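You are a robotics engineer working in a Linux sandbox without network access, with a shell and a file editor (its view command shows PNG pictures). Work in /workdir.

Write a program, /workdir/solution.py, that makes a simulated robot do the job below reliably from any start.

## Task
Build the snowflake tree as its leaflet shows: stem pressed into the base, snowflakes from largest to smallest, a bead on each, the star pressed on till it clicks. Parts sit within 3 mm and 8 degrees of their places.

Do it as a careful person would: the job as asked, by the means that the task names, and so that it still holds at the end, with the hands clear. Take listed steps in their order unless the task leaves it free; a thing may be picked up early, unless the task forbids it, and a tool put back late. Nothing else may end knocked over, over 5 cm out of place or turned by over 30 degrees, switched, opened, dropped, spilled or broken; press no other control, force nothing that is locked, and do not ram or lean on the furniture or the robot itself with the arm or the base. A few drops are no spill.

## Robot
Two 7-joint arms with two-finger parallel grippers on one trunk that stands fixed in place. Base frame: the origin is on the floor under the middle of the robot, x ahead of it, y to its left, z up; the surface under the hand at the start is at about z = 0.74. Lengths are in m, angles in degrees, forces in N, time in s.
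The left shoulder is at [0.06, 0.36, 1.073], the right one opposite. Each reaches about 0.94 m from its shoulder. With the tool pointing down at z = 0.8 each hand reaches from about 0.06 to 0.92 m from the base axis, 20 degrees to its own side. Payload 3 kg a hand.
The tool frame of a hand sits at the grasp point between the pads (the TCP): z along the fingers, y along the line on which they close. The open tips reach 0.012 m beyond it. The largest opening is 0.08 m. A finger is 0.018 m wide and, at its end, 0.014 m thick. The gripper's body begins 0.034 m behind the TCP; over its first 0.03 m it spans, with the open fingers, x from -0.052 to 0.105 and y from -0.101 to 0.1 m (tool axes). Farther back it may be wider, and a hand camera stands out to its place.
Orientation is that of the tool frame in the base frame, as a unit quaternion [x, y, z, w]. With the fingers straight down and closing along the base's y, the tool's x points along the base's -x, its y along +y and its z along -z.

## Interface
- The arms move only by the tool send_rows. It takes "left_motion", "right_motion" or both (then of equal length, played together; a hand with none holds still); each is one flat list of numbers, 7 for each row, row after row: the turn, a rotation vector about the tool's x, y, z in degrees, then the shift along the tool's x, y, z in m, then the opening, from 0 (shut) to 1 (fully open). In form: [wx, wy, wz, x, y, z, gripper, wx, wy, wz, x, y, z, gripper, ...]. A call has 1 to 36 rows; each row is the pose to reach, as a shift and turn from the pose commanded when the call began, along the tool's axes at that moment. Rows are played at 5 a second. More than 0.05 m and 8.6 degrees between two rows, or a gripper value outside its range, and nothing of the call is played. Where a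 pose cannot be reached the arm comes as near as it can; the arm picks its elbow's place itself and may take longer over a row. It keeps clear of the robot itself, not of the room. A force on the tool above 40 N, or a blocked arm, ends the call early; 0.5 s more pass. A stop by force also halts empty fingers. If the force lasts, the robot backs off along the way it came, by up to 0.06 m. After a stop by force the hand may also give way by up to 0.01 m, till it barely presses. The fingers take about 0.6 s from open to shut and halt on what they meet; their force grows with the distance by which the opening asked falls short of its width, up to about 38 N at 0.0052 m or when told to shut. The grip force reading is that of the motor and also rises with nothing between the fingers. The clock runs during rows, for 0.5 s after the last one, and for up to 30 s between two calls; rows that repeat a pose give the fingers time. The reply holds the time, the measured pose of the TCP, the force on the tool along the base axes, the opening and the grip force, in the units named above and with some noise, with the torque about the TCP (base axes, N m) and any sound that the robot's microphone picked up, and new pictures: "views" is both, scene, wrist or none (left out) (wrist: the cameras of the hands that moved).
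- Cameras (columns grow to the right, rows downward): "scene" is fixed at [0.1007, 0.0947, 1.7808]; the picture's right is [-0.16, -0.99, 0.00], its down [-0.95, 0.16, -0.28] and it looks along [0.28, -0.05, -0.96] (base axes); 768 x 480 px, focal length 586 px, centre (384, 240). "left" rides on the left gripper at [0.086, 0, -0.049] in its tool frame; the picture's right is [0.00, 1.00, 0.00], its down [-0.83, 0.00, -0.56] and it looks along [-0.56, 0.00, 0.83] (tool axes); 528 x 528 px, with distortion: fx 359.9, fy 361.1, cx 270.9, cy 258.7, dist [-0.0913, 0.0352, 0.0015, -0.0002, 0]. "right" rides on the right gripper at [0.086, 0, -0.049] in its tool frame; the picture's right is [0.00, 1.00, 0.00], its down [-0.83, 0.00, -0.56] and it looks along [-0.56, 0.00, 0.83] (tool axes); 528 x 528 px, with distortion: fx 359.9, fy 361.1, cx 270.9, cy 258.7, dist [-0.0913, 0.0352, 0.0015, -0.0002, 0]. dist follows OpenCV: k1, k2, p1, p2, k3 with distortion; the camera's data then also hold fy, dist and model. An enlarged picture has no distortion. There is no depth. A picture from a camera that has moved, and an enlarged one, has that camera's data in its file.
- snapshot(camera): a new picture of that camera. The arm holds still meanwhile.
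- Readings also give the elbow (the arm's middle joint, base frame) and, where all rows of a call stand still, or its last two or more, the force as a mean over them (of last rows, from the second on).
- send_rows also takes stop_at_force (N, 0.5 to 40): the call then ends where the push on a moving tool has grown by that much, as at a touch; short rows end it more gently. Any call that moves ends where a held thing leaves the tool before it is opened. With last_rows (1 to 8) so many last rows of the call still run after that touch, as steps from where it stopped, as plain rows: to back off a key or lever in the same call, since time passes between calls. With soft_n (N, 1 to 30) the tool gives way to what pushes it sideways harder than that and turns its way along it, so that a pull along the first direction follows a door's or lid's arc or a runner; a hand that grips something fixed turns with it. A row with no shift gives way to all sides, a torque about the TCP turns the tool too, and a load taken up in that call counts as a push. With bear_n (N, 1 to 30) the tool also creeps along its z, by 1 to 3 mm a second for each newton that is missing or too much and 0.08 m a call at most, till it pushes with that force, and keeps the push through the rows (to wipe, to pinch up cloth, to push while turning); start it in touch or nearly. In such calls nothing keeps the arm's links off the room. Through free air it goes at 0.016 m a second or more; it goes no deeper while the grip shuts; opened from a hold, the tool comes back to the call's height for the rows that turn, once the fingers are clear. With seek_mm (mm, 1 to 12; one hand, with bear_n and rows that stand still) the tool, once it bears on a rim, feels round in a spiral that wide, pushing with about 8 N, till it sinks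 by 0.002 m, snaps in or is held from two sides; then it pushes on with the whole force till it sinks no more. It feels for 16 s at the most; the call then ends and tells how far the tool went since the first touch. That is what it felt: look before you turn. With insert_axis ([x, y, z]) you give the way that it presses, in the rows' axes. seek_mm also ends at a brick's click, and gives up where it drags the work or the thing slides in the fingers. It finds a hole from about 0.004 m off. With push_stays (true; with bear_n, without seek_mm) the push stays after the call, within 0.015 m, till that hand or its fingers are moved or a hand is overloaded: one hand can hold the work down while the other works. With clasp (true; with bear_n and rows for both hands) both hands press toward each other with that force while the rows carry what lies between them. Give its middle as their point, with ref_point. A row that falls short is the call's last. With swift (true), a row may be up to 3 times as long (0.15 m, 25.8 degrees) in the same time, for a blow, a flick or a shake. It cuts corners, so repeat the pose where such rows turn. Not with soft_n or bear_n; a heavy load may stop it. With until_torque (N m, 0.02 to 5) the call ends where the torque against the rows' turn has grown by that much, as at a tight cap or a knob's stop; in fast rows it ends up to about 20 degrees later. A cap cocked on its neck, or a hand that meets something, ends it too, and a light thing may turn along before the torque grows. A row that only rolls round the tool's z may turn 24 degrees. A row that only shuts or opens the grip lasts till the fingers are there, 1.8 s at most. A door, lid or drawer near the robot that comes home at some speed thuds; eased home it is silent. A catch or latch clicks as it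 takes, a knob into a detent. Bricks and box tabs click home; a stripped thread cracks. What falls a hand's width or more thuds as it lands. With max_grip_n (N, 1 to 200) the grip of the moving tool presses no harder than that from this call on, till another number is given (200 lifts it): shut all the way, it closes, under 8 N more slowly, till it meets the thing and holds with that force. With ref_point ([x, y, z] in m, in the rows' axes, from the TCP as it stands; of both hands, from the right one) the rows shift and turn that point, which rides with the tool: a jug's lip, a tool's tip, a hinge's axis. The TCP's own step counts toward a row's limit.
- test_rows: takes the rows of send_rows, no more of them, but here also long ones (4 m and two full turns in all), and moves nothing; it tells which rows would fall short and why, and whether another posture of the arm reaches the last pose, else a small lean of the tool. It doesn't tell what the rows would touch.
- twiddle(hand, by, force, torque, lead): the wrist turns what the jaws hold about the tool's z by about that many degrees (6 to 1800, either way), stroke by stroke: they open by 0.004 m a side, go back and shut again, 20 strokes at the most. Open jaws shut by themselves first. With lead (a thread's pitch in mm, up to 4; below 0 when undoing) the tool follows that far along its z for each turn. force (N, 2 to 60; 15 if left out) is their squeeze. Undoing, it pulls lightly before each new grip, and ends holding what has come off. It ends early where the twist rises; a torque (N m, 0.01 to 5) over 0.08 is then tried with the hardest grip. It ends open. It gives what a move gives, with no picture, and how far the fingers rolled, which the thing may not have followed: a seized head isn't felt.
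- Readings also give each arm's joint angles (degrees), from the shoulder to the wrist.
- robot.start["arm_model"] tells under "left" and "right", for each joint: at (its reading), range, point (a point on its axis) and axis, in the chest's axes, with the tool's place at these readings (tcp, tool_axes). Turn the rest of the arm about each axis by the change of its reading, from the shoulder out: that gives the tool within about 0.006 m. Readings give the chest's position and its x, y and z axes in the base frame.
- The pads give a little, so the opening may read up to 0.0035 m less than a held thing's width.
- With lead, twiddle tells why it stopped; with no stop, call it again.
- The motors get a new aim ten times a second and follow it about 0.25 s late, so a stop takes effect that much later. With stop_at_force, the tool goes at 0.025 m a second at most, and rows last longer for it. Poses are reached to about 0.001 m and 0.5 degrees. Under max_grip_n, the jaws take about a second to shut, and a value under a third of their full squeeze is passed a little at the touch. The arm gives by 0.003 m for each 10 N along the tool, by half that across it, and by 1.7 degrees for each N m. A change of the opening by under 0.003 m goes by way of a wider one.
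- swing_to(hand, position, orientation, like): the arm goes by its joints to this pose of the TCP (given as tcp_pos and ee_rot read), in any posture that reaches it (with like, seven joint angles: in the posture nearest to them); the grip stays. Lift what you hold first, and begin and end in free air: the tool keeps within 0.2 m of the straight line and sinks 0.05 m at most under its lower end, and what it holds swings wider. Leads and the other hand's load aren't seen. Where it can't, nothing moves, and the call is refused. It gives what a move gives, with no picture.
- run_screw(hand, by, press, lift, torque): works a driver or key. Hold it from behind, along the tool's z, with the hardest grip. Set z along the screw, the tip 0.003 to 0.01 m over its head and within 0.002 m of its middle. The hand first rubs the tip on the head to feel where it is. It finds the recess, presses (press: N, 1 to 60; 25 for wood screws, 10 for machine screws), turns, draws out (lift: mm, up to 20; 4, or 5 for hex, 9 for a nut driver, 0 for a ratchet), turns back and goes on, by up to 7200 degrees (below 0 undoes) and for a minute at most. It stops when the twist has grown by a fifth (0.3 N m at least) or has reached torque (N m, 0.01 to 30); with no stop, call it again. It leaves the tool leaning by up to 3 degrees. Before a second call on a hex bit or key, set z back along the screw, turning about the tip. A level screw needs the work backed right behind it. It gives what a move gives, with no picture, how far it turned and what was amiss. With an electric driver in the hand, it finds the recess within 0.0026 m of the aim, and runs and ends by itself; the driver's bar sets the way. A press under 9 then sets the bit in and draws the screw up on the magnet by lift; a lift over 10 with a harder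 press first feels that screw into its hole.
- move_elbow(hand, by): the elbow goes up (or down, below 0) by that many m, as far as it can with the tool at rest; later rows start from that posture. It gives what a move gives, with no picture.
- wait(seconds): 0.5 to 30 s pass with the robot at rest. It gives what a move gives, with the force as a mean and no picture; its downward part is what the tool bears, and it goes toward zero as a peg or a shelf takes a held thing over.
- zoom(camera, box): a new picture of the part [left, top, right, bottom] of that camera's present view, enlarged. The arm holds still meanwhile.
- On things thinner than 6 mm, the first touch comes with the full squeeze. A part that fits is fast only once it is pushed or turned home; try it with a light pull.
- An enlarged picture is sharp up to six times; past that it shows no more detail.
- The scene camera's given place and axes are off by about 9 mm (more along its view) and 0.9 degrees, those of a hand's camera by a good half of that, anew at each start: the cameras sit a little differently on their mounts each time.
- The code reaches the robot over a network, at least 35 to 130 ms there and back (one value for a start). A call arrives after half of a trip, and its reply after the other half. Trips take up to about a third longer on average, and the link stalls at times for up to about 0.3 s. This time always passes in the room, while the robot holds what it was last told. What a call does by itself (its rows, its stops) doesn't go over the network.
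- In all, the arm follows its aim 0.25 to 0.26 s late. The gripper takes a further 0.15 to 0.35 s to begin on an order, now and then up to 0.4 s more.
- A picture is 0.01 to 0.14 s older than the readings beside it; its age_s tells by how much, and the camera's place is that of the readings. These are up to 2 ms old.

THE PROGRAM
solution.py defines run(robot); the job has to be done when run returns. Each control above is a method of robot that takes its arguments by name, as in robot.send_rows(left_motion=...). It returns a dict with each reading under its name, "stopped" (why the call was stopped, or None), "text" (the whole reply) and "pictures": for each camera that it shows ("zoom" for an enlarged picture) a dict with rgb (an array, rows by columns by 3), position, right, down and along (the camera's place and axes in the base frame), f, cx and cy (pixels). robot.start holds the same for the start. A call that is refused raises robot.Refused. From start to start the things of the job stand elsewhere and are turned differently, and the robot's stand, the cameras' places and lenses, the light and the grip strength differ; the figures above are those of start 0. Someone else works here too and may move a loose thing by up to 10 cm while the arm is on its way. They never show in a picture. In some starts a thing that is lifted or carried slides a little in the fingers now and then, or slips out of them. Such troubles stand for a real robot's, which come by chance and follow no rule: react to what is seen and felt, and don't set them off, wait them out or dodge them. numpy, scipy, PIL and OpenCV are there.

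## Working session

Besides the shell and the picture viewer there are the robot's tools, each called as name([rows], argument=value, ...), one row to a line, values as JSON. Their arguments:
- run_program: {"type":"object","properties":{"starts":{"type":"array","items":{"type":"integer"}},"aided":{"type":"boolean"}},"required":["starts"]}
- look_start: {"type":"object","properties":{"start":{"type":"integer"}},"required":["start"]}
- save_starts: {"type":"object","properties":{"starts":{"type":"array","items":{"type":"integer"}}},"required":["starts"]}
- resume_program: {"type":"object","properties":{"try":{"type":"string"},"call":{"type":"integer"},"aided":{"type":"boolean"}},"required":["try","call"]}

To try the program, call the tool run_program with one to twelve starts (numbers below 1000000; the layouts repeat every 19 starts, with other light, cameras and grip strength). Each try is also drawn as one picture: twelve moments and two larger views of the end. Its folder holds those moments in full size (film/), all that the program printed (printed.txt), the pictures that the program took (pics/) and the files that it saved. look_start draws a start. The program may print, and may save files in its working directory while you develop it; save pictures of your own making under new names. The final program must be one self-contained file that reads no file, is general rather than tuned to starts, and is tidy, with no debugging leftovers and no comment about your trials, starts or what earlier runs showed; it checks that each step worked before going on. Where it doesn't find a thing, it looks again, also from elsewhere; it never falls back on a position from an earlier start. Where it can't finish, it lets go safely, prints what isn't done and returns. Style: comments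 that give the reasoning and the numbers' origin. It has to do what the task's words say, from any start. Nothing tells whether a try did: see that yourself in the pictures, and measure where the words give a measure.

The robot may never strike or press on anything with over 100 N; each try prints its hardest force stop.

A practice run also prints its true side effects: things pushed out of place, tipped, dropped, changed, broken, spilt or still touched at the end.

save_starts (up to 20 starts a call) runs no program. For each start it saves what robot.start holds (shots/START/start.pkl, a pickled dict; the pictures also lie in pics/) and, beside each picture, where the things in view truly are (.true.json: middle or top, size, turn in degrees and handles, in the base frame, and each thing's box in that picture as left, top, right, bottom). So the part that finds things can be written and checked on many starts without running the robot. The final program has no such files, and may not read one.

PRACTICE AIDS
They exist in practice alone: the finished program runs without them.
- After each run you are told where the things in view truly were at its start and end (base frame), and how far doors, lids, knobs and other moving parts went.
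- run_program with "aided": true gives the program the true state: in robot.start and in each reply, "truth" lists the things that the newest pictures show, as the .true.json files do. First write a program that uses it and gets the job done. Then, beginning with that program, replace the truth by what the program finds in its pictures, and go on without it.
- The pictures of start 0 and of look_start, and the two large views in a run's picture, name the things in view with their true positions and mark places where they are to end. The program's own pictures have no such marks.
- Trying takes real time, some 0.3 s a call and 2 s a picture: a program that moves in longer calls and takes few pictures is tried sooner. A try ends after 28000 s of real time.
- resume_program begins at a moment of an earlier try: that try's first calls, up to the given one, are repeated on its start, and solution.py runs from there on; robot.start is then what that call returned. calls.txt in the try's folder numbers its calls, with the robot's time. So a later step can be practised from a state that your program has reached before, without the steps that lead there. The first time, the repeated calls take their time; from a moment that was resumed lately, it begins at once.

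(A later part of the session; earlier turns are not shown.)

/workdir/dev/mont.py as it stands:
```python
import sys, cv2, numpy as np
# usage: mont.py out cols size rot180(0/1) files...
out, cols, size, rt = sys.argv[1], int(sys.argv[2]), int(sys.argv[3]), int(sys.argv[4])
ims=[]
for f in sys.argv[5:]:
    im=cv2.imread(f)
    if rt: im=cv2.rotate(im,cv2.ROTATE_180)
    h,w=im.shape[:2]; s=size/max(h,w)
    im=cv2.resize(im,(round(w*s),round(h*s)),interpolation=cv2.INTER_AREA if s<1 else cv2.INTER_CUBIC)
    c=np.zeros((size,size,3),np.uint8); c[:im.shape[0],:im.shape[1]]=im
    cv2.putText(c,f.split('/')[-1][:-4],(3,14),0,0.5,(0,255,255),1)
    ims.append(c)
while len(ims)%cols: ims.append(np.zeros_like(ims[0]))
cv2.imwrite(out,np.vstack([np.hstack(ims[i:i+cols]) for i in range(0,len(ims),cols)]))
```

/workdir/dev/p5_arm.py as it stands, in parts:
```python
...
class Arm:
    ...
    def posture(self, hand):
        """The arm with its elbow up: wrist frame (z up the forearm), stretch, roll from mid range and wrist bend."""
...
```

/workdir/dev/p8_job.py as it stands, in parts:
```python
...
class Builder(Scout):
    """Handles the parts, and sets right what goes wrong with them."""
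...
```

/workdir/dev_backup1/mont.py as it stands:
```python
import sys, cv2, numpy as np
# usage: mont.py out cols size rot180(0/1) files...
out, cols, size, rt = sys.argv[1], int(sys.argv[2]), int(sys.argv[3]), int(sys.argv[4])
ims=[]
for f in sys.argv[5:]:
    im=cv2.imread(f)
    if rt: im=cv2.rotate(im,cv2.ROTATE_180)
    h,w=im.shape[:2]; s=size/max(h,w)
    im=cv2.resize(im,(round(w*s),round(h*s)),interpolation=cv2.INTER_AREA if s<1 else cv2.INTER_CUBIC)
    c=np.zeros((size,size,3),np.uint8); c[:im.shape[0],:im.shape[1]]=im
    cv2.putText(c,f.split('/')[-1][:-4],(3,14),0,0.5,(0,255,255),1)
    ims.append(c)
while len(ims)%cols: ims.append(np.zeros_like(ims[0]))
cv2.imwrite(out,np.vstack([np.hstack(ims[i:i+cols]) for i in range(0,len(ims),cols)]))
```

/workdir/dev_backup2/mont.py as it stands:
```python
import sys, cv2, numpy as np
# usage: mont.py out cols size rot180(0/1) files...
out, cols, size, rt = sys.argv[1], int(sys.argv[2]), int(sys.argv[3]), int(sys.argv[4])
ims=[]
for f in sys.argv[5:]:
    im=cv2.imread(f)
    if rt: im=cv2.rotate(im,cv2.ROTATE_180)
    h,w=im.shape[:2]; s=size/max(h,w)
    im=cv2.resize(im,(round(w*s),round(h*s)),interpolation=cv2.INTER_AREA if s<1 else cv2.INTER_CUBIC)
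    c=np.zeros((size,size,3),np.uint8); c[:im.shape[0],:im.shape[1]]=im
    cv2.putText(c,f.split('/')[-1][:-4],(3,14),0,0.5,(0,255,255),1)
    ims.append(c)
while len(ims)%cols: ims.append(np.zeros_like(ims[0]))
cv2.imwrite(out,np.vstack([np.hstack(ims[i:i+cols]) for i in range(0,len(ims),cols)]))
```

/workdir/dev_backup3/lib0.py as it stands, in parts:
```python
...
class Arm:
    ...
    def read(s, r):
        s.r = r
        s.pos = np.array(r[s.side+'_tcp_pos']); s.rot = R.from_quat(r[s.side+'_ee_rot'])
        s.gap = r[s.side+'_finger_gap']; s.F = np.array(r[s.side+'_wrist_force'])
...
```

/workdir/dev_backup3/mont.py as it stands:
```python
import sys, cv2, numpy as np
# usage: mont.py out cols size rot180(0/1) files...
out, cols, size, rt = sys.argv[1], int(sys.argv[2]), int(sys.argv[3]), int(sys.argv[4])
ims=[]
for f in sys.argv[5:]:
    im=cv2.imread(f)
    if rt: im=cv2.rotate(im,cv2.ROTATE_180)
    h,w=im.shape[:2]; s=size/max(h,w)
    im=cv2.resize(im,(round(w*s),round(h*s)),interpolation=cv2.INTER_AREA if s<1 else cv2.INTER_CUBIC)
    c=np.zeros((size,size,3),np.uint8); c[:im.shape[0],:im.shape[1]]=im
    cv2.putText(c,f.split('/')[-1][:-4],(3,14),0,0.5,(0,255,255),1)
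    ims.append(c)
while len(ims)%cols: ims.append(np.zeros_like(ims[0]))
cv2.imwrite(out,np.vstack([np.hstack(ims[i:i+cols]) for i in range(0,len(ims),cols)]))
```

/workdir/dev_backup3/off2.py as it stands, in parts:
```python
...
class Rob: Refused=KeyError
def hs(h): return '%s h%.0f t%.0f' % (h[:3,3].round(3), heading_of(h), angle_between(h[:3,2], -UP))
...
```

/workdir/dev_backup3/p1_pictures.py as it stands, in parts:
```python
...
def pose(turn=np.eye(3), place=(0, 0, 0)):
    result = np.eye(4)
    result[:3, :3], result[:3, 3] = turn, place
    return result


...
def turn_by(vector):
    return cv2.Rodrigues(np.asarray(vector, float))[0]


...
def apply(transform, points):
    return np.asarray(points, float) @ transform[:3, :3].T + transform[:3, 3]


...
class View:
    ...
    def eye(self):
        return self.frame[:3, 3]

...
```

```bash
cd /workdir; L=runs/021_start36/log.txt; grep -n "FAULT\|MISHAP\|move_tree\|set_aside\|find_tree\|sweep\|tree False" $L | cut -c1-150; n=$(grep -n "MISHAP" $L | grep "did not get" | head -1 | cut -d: -f1); sed -n "$((n-14)),$((n+22))p" $L | cut -c1-260
```

```text
43:[54 84s] sweep ['stem']
44:[54 84s] set_aside ['stem']
65:[94 184s] FAULT drop at [0.5845 0.0084 0.9661]
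67:[97 189s] MISHAP in bring it slipped out of the fingers
68:[97 189s] MISHAP in press_home it slipped out of the fingers
81:[117 222s] sweep ['stem']
126:[186 342s] MISHAP in pick the right hand did not get to where it was sent (stopped in row 18 (right hand): the arm was blocked (hand on something 
146:[206 377s] sweep ['bead 1']
170:[223 411s]   tree False [0.59   0.0203] sway [0.9 1. ]
172:[224 412s] find_tree_again ['bead 1']
194:[246 459s]   fit032 find_tree_again stem q 0.43 d [-2.1 -0.3  0.1] 8.5 deg tilt 0.0 ERR [-0.1 -0.4 -1.5] yaw -0.0 truetilt 2
195:[246 459s]   fit033 find_tree_again stem q 0.32 d [-0.8 -0.3  0.1] 7.2 deg tilt 0.0 ERR [-0.8 -0.3 -1.5] yaw 0.0 truetilt 2
196:[246 459s]   fit034 find_tree_again stem q 0.00 d [0. 0. 0.] 0.0 deg tilt 0.0 ERR [ 30.  128.   -1.6] yaw 0.0 truetilt 2
197:[246 459s]   fit035 find_tree_again stem q 0.00 d [0. 0. 0.] 0.0 deg tilt 0.0 ERR [ 28.  128.   -1.6] yaw 0.0 truetilt 2
207:[252 474s]   tree False [0.6039 0.0137] sway [0. 0.]
209:[253 476s] find_tree_again ['bead 1']
233:[277 525s]   fit038 find_tree_again stem q 0.35 d [-3.  -0.3  0.1] 8.0 deg tilt 0.0 ERR [-1.  -0.3 -1.5] yaw -0.0 truetilt 2
234:[277 525s]   fit039 find_tree_again stem q 0.31 d [-1.5  1.7  0. ] 6.7 deg tilt 0.0 ERR [-1.5 -0.3 -1.6] yaw -0.0 truetilt 2
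235:[277 525s]   fit040 find_tree_again stem q 0.00 d [0. 0. 0.] 0.0 deg tilt 0.0 ERR [ 30.  126.   -1.6] yaw 0.0 truetilt 2
236:[277 525s]   fit041 find_tree_again stem q 0.00 d [0. 0. 0.] 0.0 deg tilt 0.0 ERR [ 32.  124.   -1.6] yaw 0.0 truetilt 2
395:[390 720s] FAULT drop at [0.6024 0.0137 0.9751]
399:[393 726s] MISHAP in bring it slipped out of the fingers
400:[393 726s] MISHAP in thread it slipped out of the fingers
415:[407 746s] sweep ['bead 3']
472:[450 841s] FAULT drop at [ 0.5555 -0.1747  0.8468]
476:[453 848s] MISHAP in bring it slipped out of the fingers
477:[453 848s] MISHAP in thread it slipped out of the fingers
490:[467 868s] sweep ['flake 4']
545:[506 938s] FAULT drop at [0.5442 0.0303 0.9713]
549:[509 945s] MISHAP in bring it slipped out of the fingers
550:[509 945s] MISHAP in thread it slipped out of the fingers
566:[524 968s] sweep ['bead 4']
843:[719 1284s] FAULT drop at [0.604  0.0142 0.9997]
849:[724 1290s] MISHAP in bring it cannot be made out in the fingers
850:[724 1290s] MISHAP in press_home it cannot be made out in the fingers
869:[742 1323s] sweep ['star']
890:[759 1350s]   tree False [0.603  0.0137] sway [0.4 1. ]
892:[760 1352s] find_tree_again ['star']
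914:[782 1399s]   fit172 find_tree_again stem q 0.10 d [ 0.7  1.4 -0.1] 1.3 deg tilt 0.0 ERR [-17.3  10.4  -1.7] yaw -0.0 truetilt 1
915:[782 1399s]   fit173 find_tree_again stem q 0.51 d [-0.6 -0.9 -0.1] 0.5 deg tilt 0.0 ERR [ 1.4  0.  -1.7] yaw 0.0 truetilt 1
916:[782 1399s]   fit174 find_tree_again stem q 0.10 d [ 0.8 -0.1 -0. ] 1.0 deg tilt 0.0 ERR [-17.2  10.9  -1.6] yaw 0.0 truetilt 1
1006:[868 1526s] MISHAP in press_home it does not click home
1026:[889 1562s] sweep ['star']
[170 307s]   fit022 inspect_tree stem q 0.65 d [ 0.3  0.4 -0.2] 0.3 deg tilt 0.6 ERR [-0.3  0.1 -1.8] yaw -0.0 truetilt 0
[170 307s]   tree True [0.59   0.0203] sway [-1.1 -0.8]
[174 310s]   fit023 inspect_load flake q 0.99 d [ 0.1 -0.1 -0.2] 0.1 deg tilt 0.5 ERR [-0.3 -0.2 -0.3] yaw -0.2 truetilt 1
[174 310s]   bring [ 0.57  -0.013  0.804] head 61 tilt 1 fall 0.059 cpu 0.6
[176 313s]   fit024 inspect_load flake q 0.99 d [-0.   0.   0.2] 0.1 deg tilt 0.2 ERR [-0.8 -0.6 -0.6] yaw 0.2 truetilt 0
[181 322s]   fit025 check_seat flake q 0.78 d [-0.   0.4  0.9] 0.6 deg tilt 0.2 ERR [-1.2 -0.4 -0.2] yaw -0.0 truetilt 1
[181 322s]   check_seat True cpu 0.3
[181 322s]   fit026 inspect_tree stem q 0.81 d [-0.5  0.1  0.3] 1.0 deg tilt 0.6 ERR [-0.8 -0.2 -1.3] yaw -0.0 truetilt 1
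[181 322s]   tree True [0.59   0.0203] sway [0.9 1. ]
[183 334s]   travel left [0.427 0.42  1.106] head 112 tilt 38 J [   0  -36  -23  150   28   64 -100] model roll 65 bend 72
[184 334s]   choose bead right [0.7   0.1   0.769] head 4 tilt 40 cost 13.3 fall 0.029 cpu 5.1
[184 334s] pick ['bead 1']
[186 342s]     send_rows right {} [0.7035, 0.0997, 0.8286] [1.1, 0.7, 0.5] 0.0101 stopped in row 18 (right hand): the arm was blocked (hand on something outside); the commanded pose is now the measured one the right wrist leant on something, up to 19 N | stops
[186 342s]   travel right [0.7   0.1   0.809] head 4 tilt 40 J [ 32  53   4  82 -70  23 -89] model roll -50 bend 20
[186 342s] MISHAP in pick the right hand did not get to where it was sent (stopped in row 18 (right hand): the arm was blocked (hand on something outside); the commanded pose is now the measured one)
[187 344s]     send_rows right {} [0.7039, 0.1, 0.8287] [0.5, 0.2, -0.9] 0.0198 None the right wrist leant on something, up to 7 N | stops so far: 1
[188 345s]     send_rows right {} [0.7042, 0.0991, 0.8765] [-0.3, -0.4, -0.8] 0.0198 None the right wrist leant on something, up to 7 N | stops so far: 1
[188 345s] look_round ['bead 1']
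[189 350s]     send_rows right {} [0.5385, -0.2061, 1.018] [-0.3, 0.5, 0.4] 0.0198 None stops so far: 1
[190 354s]     send_rows right {} [0.4232, -0.4197, 1.1079] [-0.3, -0.7, 0.1] 0.0198 None stops so far: 1
[190 354s]   travel right [ 0.425 -0.42   1.108] head -111 tilt 39 J [ -14  -33  -12  149   35   70 -107] model roll -67 bend 74
[192 355s]     move_elbow
[193 360s]     send_rows left {} [0.611, 0.1524, 1.002] [0.9, 0.4, -0.4] 0.0703 None stops so far: 1
[194 362s]     send_rows left {} [0.6699, 0.0657, 0.9621] [-0.6, 0.0, 0.5] 0.0703 None stops so far: 1
[194 362s]   travel left [0.672 0.065 0.962] head -130 tilt 10 J [-10  37  41  92 -16  62  83] model roll -113 bend 61
[197 364s]     move_elbow
[198 367s]     send_rows left {} [0.6597, 0.1174, 0.9618] [-0.6, 0.0, 0.4] 0.0703 None stops so far: 1
[198 367s]   travel left [0.658 0.117 0.962] head 160 tilt 10 J [ -2  32  29  92 -15  70  12] model roll -47 bend 69
[201 369s]     move_elbow
[202 373s]     send_rows left {} [0.7009, 0.1281, 0.9631] [-1.2, -0.1, -0.1] 0.0703 None stops so far: 1
[202 373s]   travel left [0.702 0.128 0.965] head 90 tilt 15 J [  3  36  26  86 -30  71 -52] model roll 16 bend 67
[205 377s]     send_rows left {} [0.6651, 0.0776, 0.9674] [-0.4, -0.3, -0.2] 0.0703 None stops so far: 1
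[205 377s]   travel left [0.664 0.078 0.966] head 30 tilt 34 J [  5  24  27 109 -60  47 -80] model roll 43 bend 40
[206 377s]   found bead [0.7021 0.1001 0.7584] tilt 0 ERR [-0.9  0.1 -0.6] yaw -0.0 truetilt 0
[206 377s] sweep ['bead 1']
[207 377s]   choose bead left [0.701 0.098 0.769] head 60 tilt 40 cost 15.2 fall 0.029 cpu 4.8
[207 377s] pick ['bead 1']
```

```bash
cd /workdir; cat > dev/t26.py <<'EOF'
exec(open('/workdir/dev/off2.py').read())
rob=Rob(); rob.start=pickle.load(open('shots/17/start.pkl','rb')); B=Builder(rob); arm=B.arms[1]
M=rob.start['arm_model']['right']; chest=pose(np.array(rob.start['chest axes']).T,rob.start['chest position'])
def fk(J):
    T=np.eye(4); out=[]
    for i in range(7):
        p,a=np.array(M['point'][i]),np.array(M['axis'][i]); out.append((apply(chest@T,p),(chest@T)[:3,:3]@a))
        R=turn_by(a*np.radians(J[i]-M['at'][i])); T=T@pose(R,p-R@p)
    return out, chest@T@pose(np.array(M['tool_axes']).T,M['tcp'])
out,hand=fk([32,53,4,82,-70,23,-89])
for i,(p,a) in enumerate(out): print(i+1,p,a)
print(hand, hs(hand))
fr=arm.posture(hand); print(fr)
tip=np.array([.591,.021,.944])
for nm,P in (('body',apply(hand,arm.body)),('fore',apply(fr[0],arm.forearm))):
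    d=np.linalg.norm(P[:,:2]-tip[:2],axis=1); print(nm,[(r,(P[d<r,2].min()-tip[2]).round(3) if (d<r).any() else None) for r in (.006,.015,.03)])
print('tip in wrist frame',apply(np.linalg.inv(fr[0]),tip),'in hand',apply(np.linalg.inv(hand),tip))
EOF
python dev/t26.py; ls runs/021_start36/film runs/021_start36/pics | head -20 | tr '\n' ' '; grep -h "leant\|blocked" runs/0*/log.txt | cut -c1-60 | head
```

```text
1 [ 0.0602 -0.3603  1.073 ] [0. 0. 1.]
2 [ 0.0602 -0.3603  1.073 ] [-0.5304  0.8478  0.    ]
3 [ 0.2742 -0.2264  1.2632] [0.6771 0.4235 0.6018]
4 [ 0.3131 -0.1953  1.1975] [-0.5647  0.8235  0.0558]
5 [0.5787 0.0012 0.985 ] [ 0.5617  0.4329 -0.7051]
6 [0.5787 0.0012 0.985 ] [-0.7614 -0.0631 -0.6453]
7 [0.6406 0.0939 0.9028] [ 0.6436  0.0471 -0.7639]
[[ 0.7626  0.0652  0.6436  0.705 ]
 [ 0.0457 -0.9978  0.0471  0.0987]
 [ 0.6453 -0.0065 -0.7639  0.8264]
 [ 0.      0.      0.      1.    ]] [0.705 0.099 0.826] h4 t40
(array([[-0.2029, -0.8241, -0.5415,  0.5611],
       [ 0.9191,  0.0258, -0.3925,  0.0028],
       [ 0.3375, -0.5658,  0.7434,  0.9703],
       [ 0.    ,  0.    ,  0.    ,  1.    ]]), np.float64(0.6270636367312856), np.float64(-49.44188135148454), np.float64(20.352324308399815))
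body [(0.006, None), (0.015, None), (0.03, np.float64(-0.06))]
fore [(0.006, np.float64(0.12)), (0.015, np.float64(0.105)), (0.03, np.float64(0.077))]
tip in wrist frame [ 0.0018 -0.0086 -0.0427] in hand [-0.0146  0.0693 -0.1668]
runs/021_start36/film: 00_0s.png 01_44s.png 02_119s.png 03_190s.png 04_274s.png 05_388s.png 06_540s.png 07_742s.png 08_972s.png 09_1199s.png 10_1405s.png 11_1635s.png  runs/021_start36/pics: 000_left.json 000_left.png 000_right.json 000_right.png 000_scene.json [467 788s]     send_rows right {'stop_at_force': 3} [0.6453,
[468 789s]     send_rows right {} [0.6429, -0.2035, 0.7699] 
[469 790s]     send_rows right {} [0.6437, -0.2034, 0.7716] 
[65 136s]     send_rows right {'stop_at_force': 3} [0.5865, 
[66 137s]     send_rows right {} [0.586, -0.2231, 0.7664] [0
[68 139s]     send_rows right {'max_grip_n': 15} [0.5858, -0
[69 141s]     send_rows right {'stop_at_force': 12} [0.5841,
[325 600s]     send_rows right {'stop_at_force': 3} [0.7456,
[326 604s]     send_rows right {'stop_at_force': 3} [0.7419,
[186 342s]     send_rows right {} [0.7035, 0.0997, 0.8286] [
```

```bash
cd /workdir; grep "leant\|blocked" runs/0*/log.txt | sed 's/the commanded pose.*row.s line//' | cut -c1-330
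```

```text
runs/016_start8/log.txt:[467 788s]     send_rows right {'stop_at_force': 3} [0.6453, -0.203, 0.7736] [0.4, -0.3, 0.2] 0.0444 None the right forearm leant on something, up to 14 N
runs/016_start8/log.txt:[468 789s]     send_rows right {} [0.6429, -0.2035, 0.7699] [-0.5, -1.0, -0.1] 0.0444 None the right forearm leant on something, up to 12 N
runs/016_start8/log.txt:[469 790s]     send_rows right {} [0.6437, -0.2034, 0.7716] [0.3, 0.1, 0.0] 0.0444 None the right forearm leant on something, up to 5 N
runs/017_start13/log.txt:[65 136s]     send_rows right {'stop_at_force': 3} [0.5865, -0.2235, 0.7667] [0.8, -0.5, -0.3] 0.0311 None the right wrist leant on something, up to 11 N
runs/017_start13/log.txt:[66 137s]     send_rows right {} [0.586, -0.2231, 0.7664] [0.2, -0.1, 0.2] 0.0311 None the right wrist leant on something, up to 12 N
runs/017_start13/log.txt:[68 139s]     send_rows right {'max_grip_n': 15} [0.5858, -0.2226, 0.7661] [-0.7, 0.4, 0.9] 0.0194 None the right wrist leant on something, up to 14 N
runs/017_start13/log.txt:[69 141s]     send_rows right {'stop_at_force': 12} [0.5841, -0.2238, 0.7892] [0.4, -0.3, -0.2] 0.0194 None the right wrist leant on something, up to 12 N
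runs/021_start30/log.txt:[325 600s]     send_rows right {'stop_at_force': 3} [0.7456, -0.0999, 0.7872] [-0.2, 0.6, 0.7] 0.031 None the right forearm leant on something, up to 16 N
runs/021_start30/log.txt:[326 604s]     send_rows right {'stop_at_force': 3} [0.7419, -0.1033, 0.7655] [-0.4, -0.6, 1.0] 0.031 stopped in row 18 (right hand): the force on the tool changed by as much as was asked; , as far along as the tool got the right forearm leant on something, up to 18 N | stopped in row 18 (right hand): th
runs/021_start36/log.txt:[186 342s]     send_rows right {} [0.7035, 0.0997, 0.8286] [1.1, 0.7, 0.5] 0.0101 stopped in row 18 (right hand): the arm was blocked (hand on something outside); the commanded pose is now the measured one the right wrist leant on something, up to 19 N | stops so far: 1 | stopped in row 18 (right hand): 
runs/021_start36/log.txt:[186 342s] MISHAP in pick the right hand did not get to where it was sent (stopped in row 18 (right hand): the arm was blocked (hand on something outside); the commanded pose is now the measured one)
runs/021_start36/log.txt:[187 344s]     send_rows right {} [0.7039, 0.1, 0.8287] [0.5, 0.2, -0.9] 0.0198 None the right wrist leant on something, up to 7 N | stops so far: 1
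runs/021_start36/log.txt:[188 345s]     send_rows right {} [0.7042, 0.0991, 0.8765] [-0.3, -0.4, -0.8] 0.0198 None the right wrist leant on something, up to 7 N | stops so far: 1
runs/021_start36/log.txt:[214 396s]     send_rows left {'stop_at_force': 3} [0.7019, 0.098, 0.7841] [-0.1, -0.3, -0.9] 0.0311 None the left forearm leant on something, up to 8 N | stops so far: 1
runs/021_start36/log.txt:[215 399s]     send_rows left {'stop_at_force': 3} [0.703, 0.0963, 0.7749] [0.6, -1.0, 0.2] 0.0311 None the left forearm leant on something, up to 14 N | stops so far: 1
runs/021_start36/log.txt:[216 400s]     send_rows left {} [0.7039, 0.0971, 0.7731] [0.1, -0.1, 0.1] 0.0311 None the left forearm leant on something, up to 22 N | hardest press of base, trunk or arm so far: 39 N | stops so far: 1
runs/021_start36/log.txt:[217 402s]     send_rows left {} [0.7137, 0.102, 0.7803] [0.1, -0.3, -0.4] 0.0311 stopped in row 2 (left hand): the arm was blocked (forearm on something outside); the commanded pose is now the measured one the left forearm leant on something, up to 23 N | hardest press of base, trunk or arm so far: 43 N
runs/021_start36/log.txt:[218 402s]     send_rows left {} [0.7041, 0.0977, 0.7751] [1.4, 1.2, -0.5] 0.0311 None the left forearm leant on something, up to 10 N | hardest press of base, trunk or arm so far: 43 N | stops so far: 2
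runs/021_start36/log.txt:[220 404s]     send_rows left {'max_grip_n': 15} [0.704, 0.0978, 0.7743] [2.2, 1.0, 2.7] 0.0192 None the left forearm leant on something, up to 10 N | hardest press of base, trunk or arm so far: 43 N | stops so far: 2
runs/021_start36/log.txt:[221 406s]     send_rows left {'stop_at_force': 12} [0.702, 0.0978, 0.7946] [0.7, 0.5, -0.4] 0.0192 None the left wrist leant on something, up to 8 N | hardest press of base, trunk or arm so far: 43 N | stops so far: 2
```

```bash
cd /workdir; L=runs/021_start36/log.txt; sed -n '832,870p;880,890p;915,1010p' $L | grep -v "travel\|move_elbow\|stops so far: 1$" | sed 's/the force on the tool changed.*//' | cut -c1-190 | head -90
```

```text
[710 1269s]   fit164 inspect star q 0.92 d [ 0.3  0.8 -0.2] 1.0 deg tilt 0.3 ERR [ 0.4  0.4 -1.3] yaw 0.1 truetilt 0
[711 1270s]     send_rows right {} [0.4351, -0.1749, 0.8396] [0.4, 0.5, 0.0] 0.0215 None hardest press of base, trunk or arm so far: 43 N | stops so far: 2
[712 1272s]     send_rows right {'stop_at_force': 3} [0.4362, -0.1743, 0.803] [-0.4, 0.4, 0.2] 0.0215 None hardest press of base, trunk or arm so far: 43 N | stops so far: 2
[713 1275s]     send_rows right {'stop_at_force': 3} [0.4346, -0.1753, 0.7909] [0.4, 0.5, -0.1] 0.0215 None hardest press of base, trunk or arm so far: 43 N | stops so far: 2
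[714 1276s]     send_rows right {} [0.436, -0.1747, 0.7904] [-0.1, 0.5, -0.9] 0.0215 None hardest press of base, trunk or arm so far: 43 N | stops so far: 2
[715 1276s]   fit165 is_still_there star q 0.99 d [-0.1 -0.1 -0.2] 0.8 deg tilt 0.8 ERR [ 0.3  0.2 -1.3] yaw 0.2 truetilt 0
[716 1278s]     send_rows right {'max_grip_n': 200} [0.4358, -0.1748, 0.7905] [-1.1, -0.5, 0.1] 0.0097 None hardest press of base, trunk or arm so far: 43 N | stops so far: 2
[717 1280s]     send_rows right {'stop_at_force': 12} [0.4364, -0.1753, 0.8151] [0.0, 0.7, 0.2] 0.0097 None hardest press of base, trunk or arm so far: 43 N | stops so far: 2
[717 1280s] press_home ['star']
[718 1282s]     send_rows right {} [0.5461, -0.048, 0.9485] [-0.9, 0.3, -0.2] 0.0097 None hardest press of base, trunk or arm so far: 43 N | stops so far: 2
[719 1284s]     send_rows right {} [0.604, 0.0142, 0.9997] [0.2, -1.1, -0.6] 0.0239 None hardest press of base, trunk or arm so far: 43 N | stops so far: 2
[719 1284s] FAULT drop at [0.604  0.0142 0.9997]
[720 1286s]     send_rows right {} [0.604, 0.0142, 0.9998] [0.8, 0.1, 0.3] 0.0239 None hardest press of base, trunk or arm so far: 43 N | stops so far: 2
[721 1288s]     send_rows right {} [0.604, 0.0142, 0.9998] [-0.4, 0.1, 0.3] 0.0091 None hardest press of base, trunk or arm so far: 43 N | stops so far: 2
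[722 1290s]     send_rows right {} [0.6056, 0.0143, 1.0008] [-0.4, 0.5, -0.5] 0.0091 None hardest press of base, trunk or arm so far: 43 N | stops so far: 2
[724 1290s]   fit166 inspect_load star q 0.37 d [ 0.3  0.9 -2.3] 9.1 deg tilt 9.1 ERR [ 0.5  1.  23.9] yaw 1.2 truetilt 1
[724 1290s] MISHAP in bring it cannot be made out in the fingers
[724 1290s] MISHAP in press_home it cannot be made out in the fingers
[724 1290s] put_down ['star']
[725 1295s]     send_rows right {} [0.4352, -0.174, 0.8302] [-0.1, 0.1, 0.2] 0.0088 None hardest press of base, trunk or arm so far: 43 N | stops so far: 2
[726 1300s]     send_rows right {'stop_at_force': 3} [0.4365, -0.1768, 0.7903] [-0.8, -0.3, 0.3] 0.0088 None hardest press of base, trunk or arm so far: 43 N | stops so far: 2
[727 1300s]     send_rows right {'stop_at_force': 3} [0.4363, -0.1738, 0.7914] [0.1, 0.2, 0.3] 0.0088 None hardest press of base, trunk or arm so far: 43 N | stops so far: 2
[728 1302s]     send_rows right {} [0.4363, -0.1738, 0.7914] [-0.7, 0.4, -0.2] 0.0186 None hardest press of base, trunk or arm so far: 43 N | stops so far: 2
[729 1303s]     send_rows right {} [0.4366, -0.175, 0.8424] [-0.3, 0.2, 0.6] 0.0186 None hardest press of base, trunk or arm so far: 43 N | stops so far: 2
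[729 1303s] look_round ['star']
[731 1308s]     send_rows right {} [0.4123, -0.1475, 0.9427] [-0.6, 0.0, 0.6] 0.0186 None hardest press of base, trunk or arm so far: 43 N | stops so far: 2
[732 1310s]     send_rows right {} [0.4074, -0.1387, 0.9626] [-0.4, 1.0, -0.6] 0.0186 None hardest press of base, trunk or arm so far: 43 N | stops so far: 2
[735 1314s]     send_rows right {} [0.3918, -0.1911, 0.9618] [0.2, -0.1, -0.1] 0.0186 None hardest press of base, trunk or arm so far: 43 N | stops so far: 2
[738 1319s]     send_rows right {} [0.4361, -0.2025, 0.9655] [-0.5, 0.3, -0.1] 0.0186 None hardest press of base, trunk or arm so far: 43 N | stops so far: 2
[741 1323s]     send_rows right {} [0.3999, -0.1526, 0.9633] [0.4, 0.4, 0.7] 0.0186 None hardest press of base, trunk or arm so far: 43 N | stops so far: 2
[742 1323s]   found star [ 0.4362 -0.1498  0.7717] tilt 1 ERR [ 0.3 -4.8 -4.3] yaw -0.6 truetilt 72
[742 1323s] sweep ['star']
[743 1323s]   choose star right [ 0.436 -0.15   0.775] head -90 tilt 0 cost 3.5 fall 0.000 cpu 0.2
[751 1338s]     send_rows right {'max_grip_n': 200} [0.4365, -0.1496, 0.7754] [-0.2, -0.5, -1.4] 0.0097 None hardest press of base, trunk or arm so far: 43 N | stops so far: 2
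[752 1340s]     send_rows right {'stop_at_force': 12} [0.4366, -0.1503, 0.8003] [-0.5, -0.2, -0.2] 0.0097 None hardest press of base, trunk or arm so far: 43 N | stops so far: 2
[752 1340s] press_home ['star']
[753 1345s]     send_rows right {} [0.6042, 0.0162, 1.0006] [0.7, 0.2, 0.3] 0.0097 None hardest press of base, trunk or arm so far: 43 N | stops so far: 2
[754 1347s]     send_rows right {} [0.6033, 0.0156, 1.0005] [0.4, -0.4, -0.1] 0.0097 None hardest press of base, trunk or arm so far: 43 N | stops so far: 2
[756 1347s]   fit169 inspect_load star q 0.57 d [1.9 2.  1.8] 1.8 deg tilt 1.2 ERR [-1.  -1.5 -3.5] yaw 2.3 truetilt 72
[757 1350s]     send_rows right {} [0.6053, 0.0168, 1.0001] [0.0, -0.2, -1.0] 0.0097 None hardest press of base, trunk or arm so far: 43 N | stops so far: 2
[759 1350s]   fit170 inspect_load star q 0.62 d [-0.4  0.5 -1.1] 2.6 deg tilt 1.6 ERR [ 0.4 -1.  -4. ] yaw 2.5 truetilt 72
[759 1350s]   fit171 inspect_tree stem q 0.13 d [ 0.1 -0.3  0.1] 0.9 deg tilt 0.7 ERR [-4.  -0.1 -1.5] yaw -0.0 truetilt 1
[759 1350s]   tree False [0.603  0.0137] sway [0.4 1. ]
[782 1399s]   fit173 find_tree_again stem q 0.51 d [-0.6 -0.9 -0.1] 0.5 deg tilt 0.0 ERR [ 1.4  0.  -1.7] yaw 0.0 truetilt 1
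[782 1399s]   fit174 find_tree_again stem q 0.10 d [ 0.8 -0.1 -0. ] 1.0 deg tilt 0.0 ERR [-17.2  10.9  -1.6] yaw 0.0 truetilt 1
[783 1405s]     send_rows left {} [0.4569, 0.3354, 1.0959] [-0.6, -0.1, 0.9] 0.0297 None hardest press of base, trunk or arm so far: 43 N | stops so far: 2
[784 1407s]     send_rows left {} [0.4298, 0.4216, 1.1084] [-0.7, 0.0, -0.3] 0.0297 None hardest press of base, trunk or arm so far: 43 N | stops so far: 2
[786 1413s]     send_rows right {} [0.6121, 0.0096, 1.0082] [-0.1, 0.1, -0.7] 0.0097 None hardest press of base, trunk or arm so far: 43 N | stops so far: 2
[787 1414s]     send_rows right {} [0.6094, 0.0098, 1.0002] [-0.4, -0.1, -0.2] 0.0097 None hardest press of base, trunk or arm so far: 43 N | stops so far: 2
[788 1416s]     send_rows right {} [0.6076, 0.0106, 1.0001] [0.1, -0.5, 0.0] 0.0097 None hardest press of base, trunk or arm so far: 43 N | stops so far: 2
[790 1416s]   fit175 inspect_load star q 0.59 d [0.3 0.3 1.4] 3.3 deg tilt 3.7 ERR [-0.6 -0.9 -2.7] yaw 1.2 truetilt 70
[791 1419s]     send_rows right {} [0.6088, 0.0107, 1.0005] [0.2, 0.0, -0.9] 0.0097 None hardest press of base, trunk or arm so far: 43 N | stops so far: 2
[793 1419s]   fit176 inspect_load star q 0.62 d [-0.3  0.5 -0.9] 0.5 deg tilt 2.7 ERR [-0.3 -0.6 -3.2] yaw 0.8 truetilt 71
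[793 1419s]   fit177 inspect_tree stem q 0.66 d [-0.1  0.3  0.1] 0.1 deg tilt 0.1 ERR [ 1.3  0.3 -1.4] yaw -0.0 truetilt 1
[793 1419s]   tree True [0.6094 0.0131] sway [0.1 0.3]
[794 1421s]     send_rows right {} [0.6102, 0.0086, 0.9865] [0.1, -1.1, 0.2] 0.0097 None hardest press of base, trunk or arm so far: 43 N | stops so far: 2
[795 1422s]     send_rows right {} [0.6099, 0.0084, 0.9855] [0.2, 0.4, 0.0] 0.0097 None hardest press of base, trunk or arm so far: 43 N | stops so far: 2
[796 1423s]     send_rows right {} [0.6095, 0.0092, 0.9842] [0.2, 0.0, -0.2] 0.0097 None hardest press of base, trunk or arm so far: 43 N | stops so far: 2
[798 1423s]   fit178 inspect_load star q 0.64 d [-0.2 -0.5 -0. ] 0.3 deg tilt 0.2 ERR [ 0.1 -1.2 -3.3] yaw 1.4 truetilt 73
[799 1424s]     send_rows right {} [0.6092, 0.0103, 0.9848] [0.5, 0.4, 0.4] 0.0097 None hardest press of base, trunk or arm so far: 43 N | stops so far: 2
[800 1425s]     send_rows right {} [0.6093, 0.0101, 0.986] [0.6, -0.7, -0.6] 0.0097 None hardest press of base, trunk or arm so far: 43 N | stops so far: 2
[801 1426s]     send_rows right {} [0.6099, 0.0098, 0.9858] [0.3, -0.2, -0.7] 0.0097 None hardest press of base, trunk or arm so far: 43 N | stops so far: 2
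[803 1426s]   fit179 inspect_load star q 0.62 d [ 0.4 -0.1 -0.2] 0.6 deg tilt 0.5 ERR [-0.  -0.7 -3.9] yaw 0.4 truetilt 73
[803 1426s]   bring [0.609 0.01  0.969] head -89 tilt 0 fall 0.000 cpu 7.6
[804 1431s]     send_rows right {'stop_at_force': 4} [0.6099, 0.0099, 0.9705] [-1.3, -1.1, -1.1] 0.0097 None hardest press of base, trunk or arm so far: 43 N | stops so far: 2
[805 1436s]     send_rows right {'stop_at_force': 16} [0.6097, 0.0107, 0.9601] [0.5, -0.3, 6.8] 0.0097 None hardest press of base, trunk or arm so far: 43 N | stops so far: 2
[806 1436s]     send_rows right {'stop_at_force': 16} [0.6099, 0.01, 0.9592] [0.0, 0.4, 11.9] 0.0097 None hardest press of base, trunk or arm so far: 43 N | stops so far: 2
[807 1438s]     send_rows right {'stop_at_force': 24} [0.6103, 0.0109, 0.9591] [-0.3, 1.0, 16.7] 0.0097 None hardest press of base, trunk or arm so far: 43 N | stops so far: 2
[808 1439s]     send_rows right {'stop_at_force': 32} [0.6109, 0.0108, 0.9589] [-0.3, 0.4, 19.2] 0.0097 None hardest press of base, trunk or arm so far: 43 N | stops so far: 2
[809 1442s]     send_rows right {} [0.6091, 0.0089, 0.9875] [0.4, -0.6, -1.1] 0.0097 None hardest press of base, trunk or arm so far: 43 N | stops so far: 2
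[811 1445s]     send_rows right {} [0.6092, 0.0091, 1.0002] [0.1, 0.6, 0.6] 0.0097 None hardest press of base, trunk or arm so far: 43 N | stops so far: 2
[812 1447s]     send_rows right {} [0.6084, 0.0091, 1.0006] [-0.2, 1.0, -0.7] 0.0097 None hardest press of base, trunk or arm so far: 43 N | stops so far: 2
[814 1447s]   fit180 inspect_load star q 0.60 d [0.2 0.2 1.1] 1.9 deg tilt 2.0 ERR [-0.7 -0.9 -3. ] yaw 2.1 truetilt 72
[815 1450s]     send_rows right {} [0.6093, 0.0098, 1.0002] [0.3, 0.5, 0.1] 0.0097 None hardest press of base, trunk or arm so far: 43 N | stops so far: 2
[817 1450s]   fit181 inspect_load star q 0.63 d [ 0.2  0.1 -1. ] 1.2 deg tilt 0.7 ERR [ 0.5 -0.5 -3.4] yaw 1.2 truetilt 72
[817 1450s]   fit182 inspect_tree stem q 0.63 d [-0.3 -0.1 -0.6] 1.1 deg tilt 1.0 ERR [ 0.6 -0.3 -2.2] yaw 0.0 truetilt 1
[817 1450s]   tree True [0.6094 0.0131] sway [-1.5 -2.8]
[818 1452s]     send_rows right {} [0.6094, 0.0065, 0.9855] [0.6, 0.4, 0.5] 0.0097 None hardest press of base, trunk or arm so far: 43 N | stops so far: 2
[819 1453s]     send_rows right {} [0.6074, 0.0059, 0.9848] [0.3, 0.2, 0.4] 0.0097 None hardest press of base, trunk or arm so far: 43 N | stops so far: 2
[820 1454s]     send_rows right {} [0.6074, 0.0059, 0.9847] [-0.2, -0.1, -0.3] 0.0097 None hardest press of base, trunk or arm so far: 43 N | stops so far: 2
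[822 1454s]   fit183 inspect_load star q 0.61 d [-0.2  0.4 -0.1] 0.7 deg tilt 0.7 ERR [ 0.4 -0.9 -4. ] yaw 2.2 truetilt 73
[822 1454s]   bring [0.608 0.006 0.969] head -89 tilt 0 fall 0.000 cpu 2.3
[823 1458s]     send_rows right {'stop_at_force': 4} [0.6071, 0.0065, 0.9718] [0.7, -0.1, 0.5] 0.0097 None hardest press of base, trunk or arm so far: 43 N | stops so far: 2
[824 1463s]     send_rows right {'stop_at_force': 16} [0.6078, 0.0061, 0.9603] [-0.2, 0.5, 4.6] 0.0097 None hardest press of base, trunk or arm so far: 43 N | stops so far: 2
[825 1464s]     send_rows right {'stop_at_force': 16} [0.6071, 0.0076, 0.9595] [-0.3, 1.2, 8.1] 0.0097 None hardest press of base, trunk or arm so far: 43 N | stops so far: 2
[826 1466s]     send_rows right {'stop_at_force': 24} [0.6076, 0.0076, 0.9593] [-0.3, 0.8, 14.2] 0.0097 None hardest press of base, trunk or arm so far: 43 N | stops so far: 2
[827 1467s]     send_rows right {'stop_at_force': 32} [0.6079, 0.0085, 0.959] [-0.1, 0.1, 17.1] 0.0097 None hardest press of base, trunk or arm so far: 43 N | stops so far: 2
[828 1470s]     send_rows right {} [0.6072, 0.005, 0.9892] [-0.7, -0.3, 1.1] 0.0097 None hardest press of base, trunk or arm so far: 43 N | stops so far: 2
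[829 1472s]     send_rows right {} [0.6073, 0.0052, 0.9998] [-0.3, 0.2, 0.3] 0.0097 None hardest press of base, trunk or arm so far: 43 N | stops so far: 2
[830 1474s]     send_rows right {} [0.6076, 0.005, 0.9998] [-0.7, 0.0, 0.3] 0.0097 None hardest press of base, trunk or arm so far: 43 N | stops so far: 2
```

```bash
cd /workdir; for x in "016_start8 467" "017_start13 65" "021_start30 325" "021_start36 214"; do set -- $x; n=$(grep -n "^\[$2 " runs/$1/log.txt | head -1 | cut -d: -f1); echo "== $1"; head -$n runs/$1/log.txt | grep "travel\|choose\|tree True" | tail -4 | cut -c1-170; done; python - <<'EOF'
import pickle, numpy as np
np.set_printoptions(precision=4,suppress=True)
s=pickle.load(open('/workdir/shots/17/start.pkl','rb')); M=s['arm_model']['right']
for k,v in M.items(): print(k,np.array(v))
EOF
python dev/mont.py /tmp/m.png 2 640 0 runs/021_start36/film/05_388s.png runs/021_start30/film/0[56]*.png; ls runs/021_start30/film
```

```text
== 016_start8
[449 762s]   tree True [ 0.5898 -0.0799] sway [0.3 1.2]
[459 774s]   tree True [ 0.5898 -0.0799] sway [0.6 0.5]
[460 774s]   choose flake 6 right [ 0.645 -0.203  0.771] head -65 tilt 0 cost 0.6 fall 0.011 cpu 0.1
[463 782s]   travel right [ 0.645 -0.203  0.811] head -65 tilt 0 J [-129  -40  144  112   37   39 -123] model roll -55 bend 33
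== 017_start13
[54 86s]   travel left [ 0.522 -0.049  1.034] head 20 tilt 34 J [ 34  10  15 116 -47  50 -82] model roll 41 bend 48
[57 123s]   travel left [0.418 0.418 1.112] head 107 tilt 42 J [   5  -37  -30  149   26   68 -102] model roll 71 bend 78
[58 123s]   choose bead right [ 0.586 -0.224  0.765] head -150 tilt 0 cost 3.3 fall 0.000 cpu 1.5
[61 130s]   travel right [ 0.586 -0.224  0.805] head -150 tilt 0 J [  2  26  11 128 -12  26  -8] model roll 29 bend 26
== 021_start30
[306 568s]   tree True [ 0.6398 -0.0298] sway [ 1.1 -0.1]
[317 585s]   tree True [ 0.6398 -0.0298] sway [ 0.3 -0.4]
[318 585s]   choose bead right [ 0.743 -0.101  0.768] head -60 tilt 8 cost 3.6 fall 0.038 cpu 2.2
[320 594s]   travel right [ 0.743 -0.101  0.808] head -60 tilt 8 J [ 23  51  -1  81 -10  47 -91] model roll -46 bend 47
== 021_start36
[202 373s]   travel left [0.702 0.128 0.965] head 90 tilt 15 J [  3  36  26  86 -30  71 -52] model roll 16 bend 67
[205 377s]   travel left [0.664 0.078 0.966] head 30 tilt 34 J [  5  24  27 109 -60  47 -80] model roll 43 bend 40
[207 377s]   choose bead left [0.701 0.098 0.769] head 60 tilt 40 cost 15.2 fall 0.029 cpu 4.8
[208 388s]   travel left [0.701 0.098 0.809] head 60 tilt 40 J [ 17  50  17  87 -63  63 -52] model roll 13 bend 56
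at [  7.29   1.37   4.72 117.31  -0.13  61.33  12.05]
range [[-164.  164.]
 [ -99.   99.]
 [-164.  164.]
 [   6.  174.]
 [-164.  164.]
 [ -33.  179.]
 [-209.  119.]]
point [[ 0.06   -0.36    0.    ]
 [ 0.06   -0.36    0.    ]
 [ 0.0675 -0.359   0.3159]
 [ 0.1481 -0.3419  0.3139]
 [ 0.5164 -0.2633  0.2021]
 [ 0.5164 -0.2633  0.2021]
 [ 0.6024 -0.2448  0.0951]]
axis [[ 0.      0.      1.    ]
 [-0.127   0.9919  0.    ]
 [ 0.0237  0.003   0.9997]
 [-0.2082  0.9781  0.002 ]
 [ 0.858   0.1836 -0.4797]
 [-0.2093  0.9779 -0.0001]
 [ 0.     -0.0001 -1.    ]]
slides [False False False False False False False]
tcp [ 0.6024 -0.2449 -0.0049]
tool_axes [[-1.     -0.0005  0.    ]
 [-0.0005  1.     -0.0001]
 [ 0.     -0.0001 -1.    ]]
00_0s.png
01_44s.png
02_76s.png
03_155s.png
04_200s.png
05_288s.png
06_363s.png
07_502s.png
08_625s.png
09_859s.png
10_1011s.png
11_1182s.png
```

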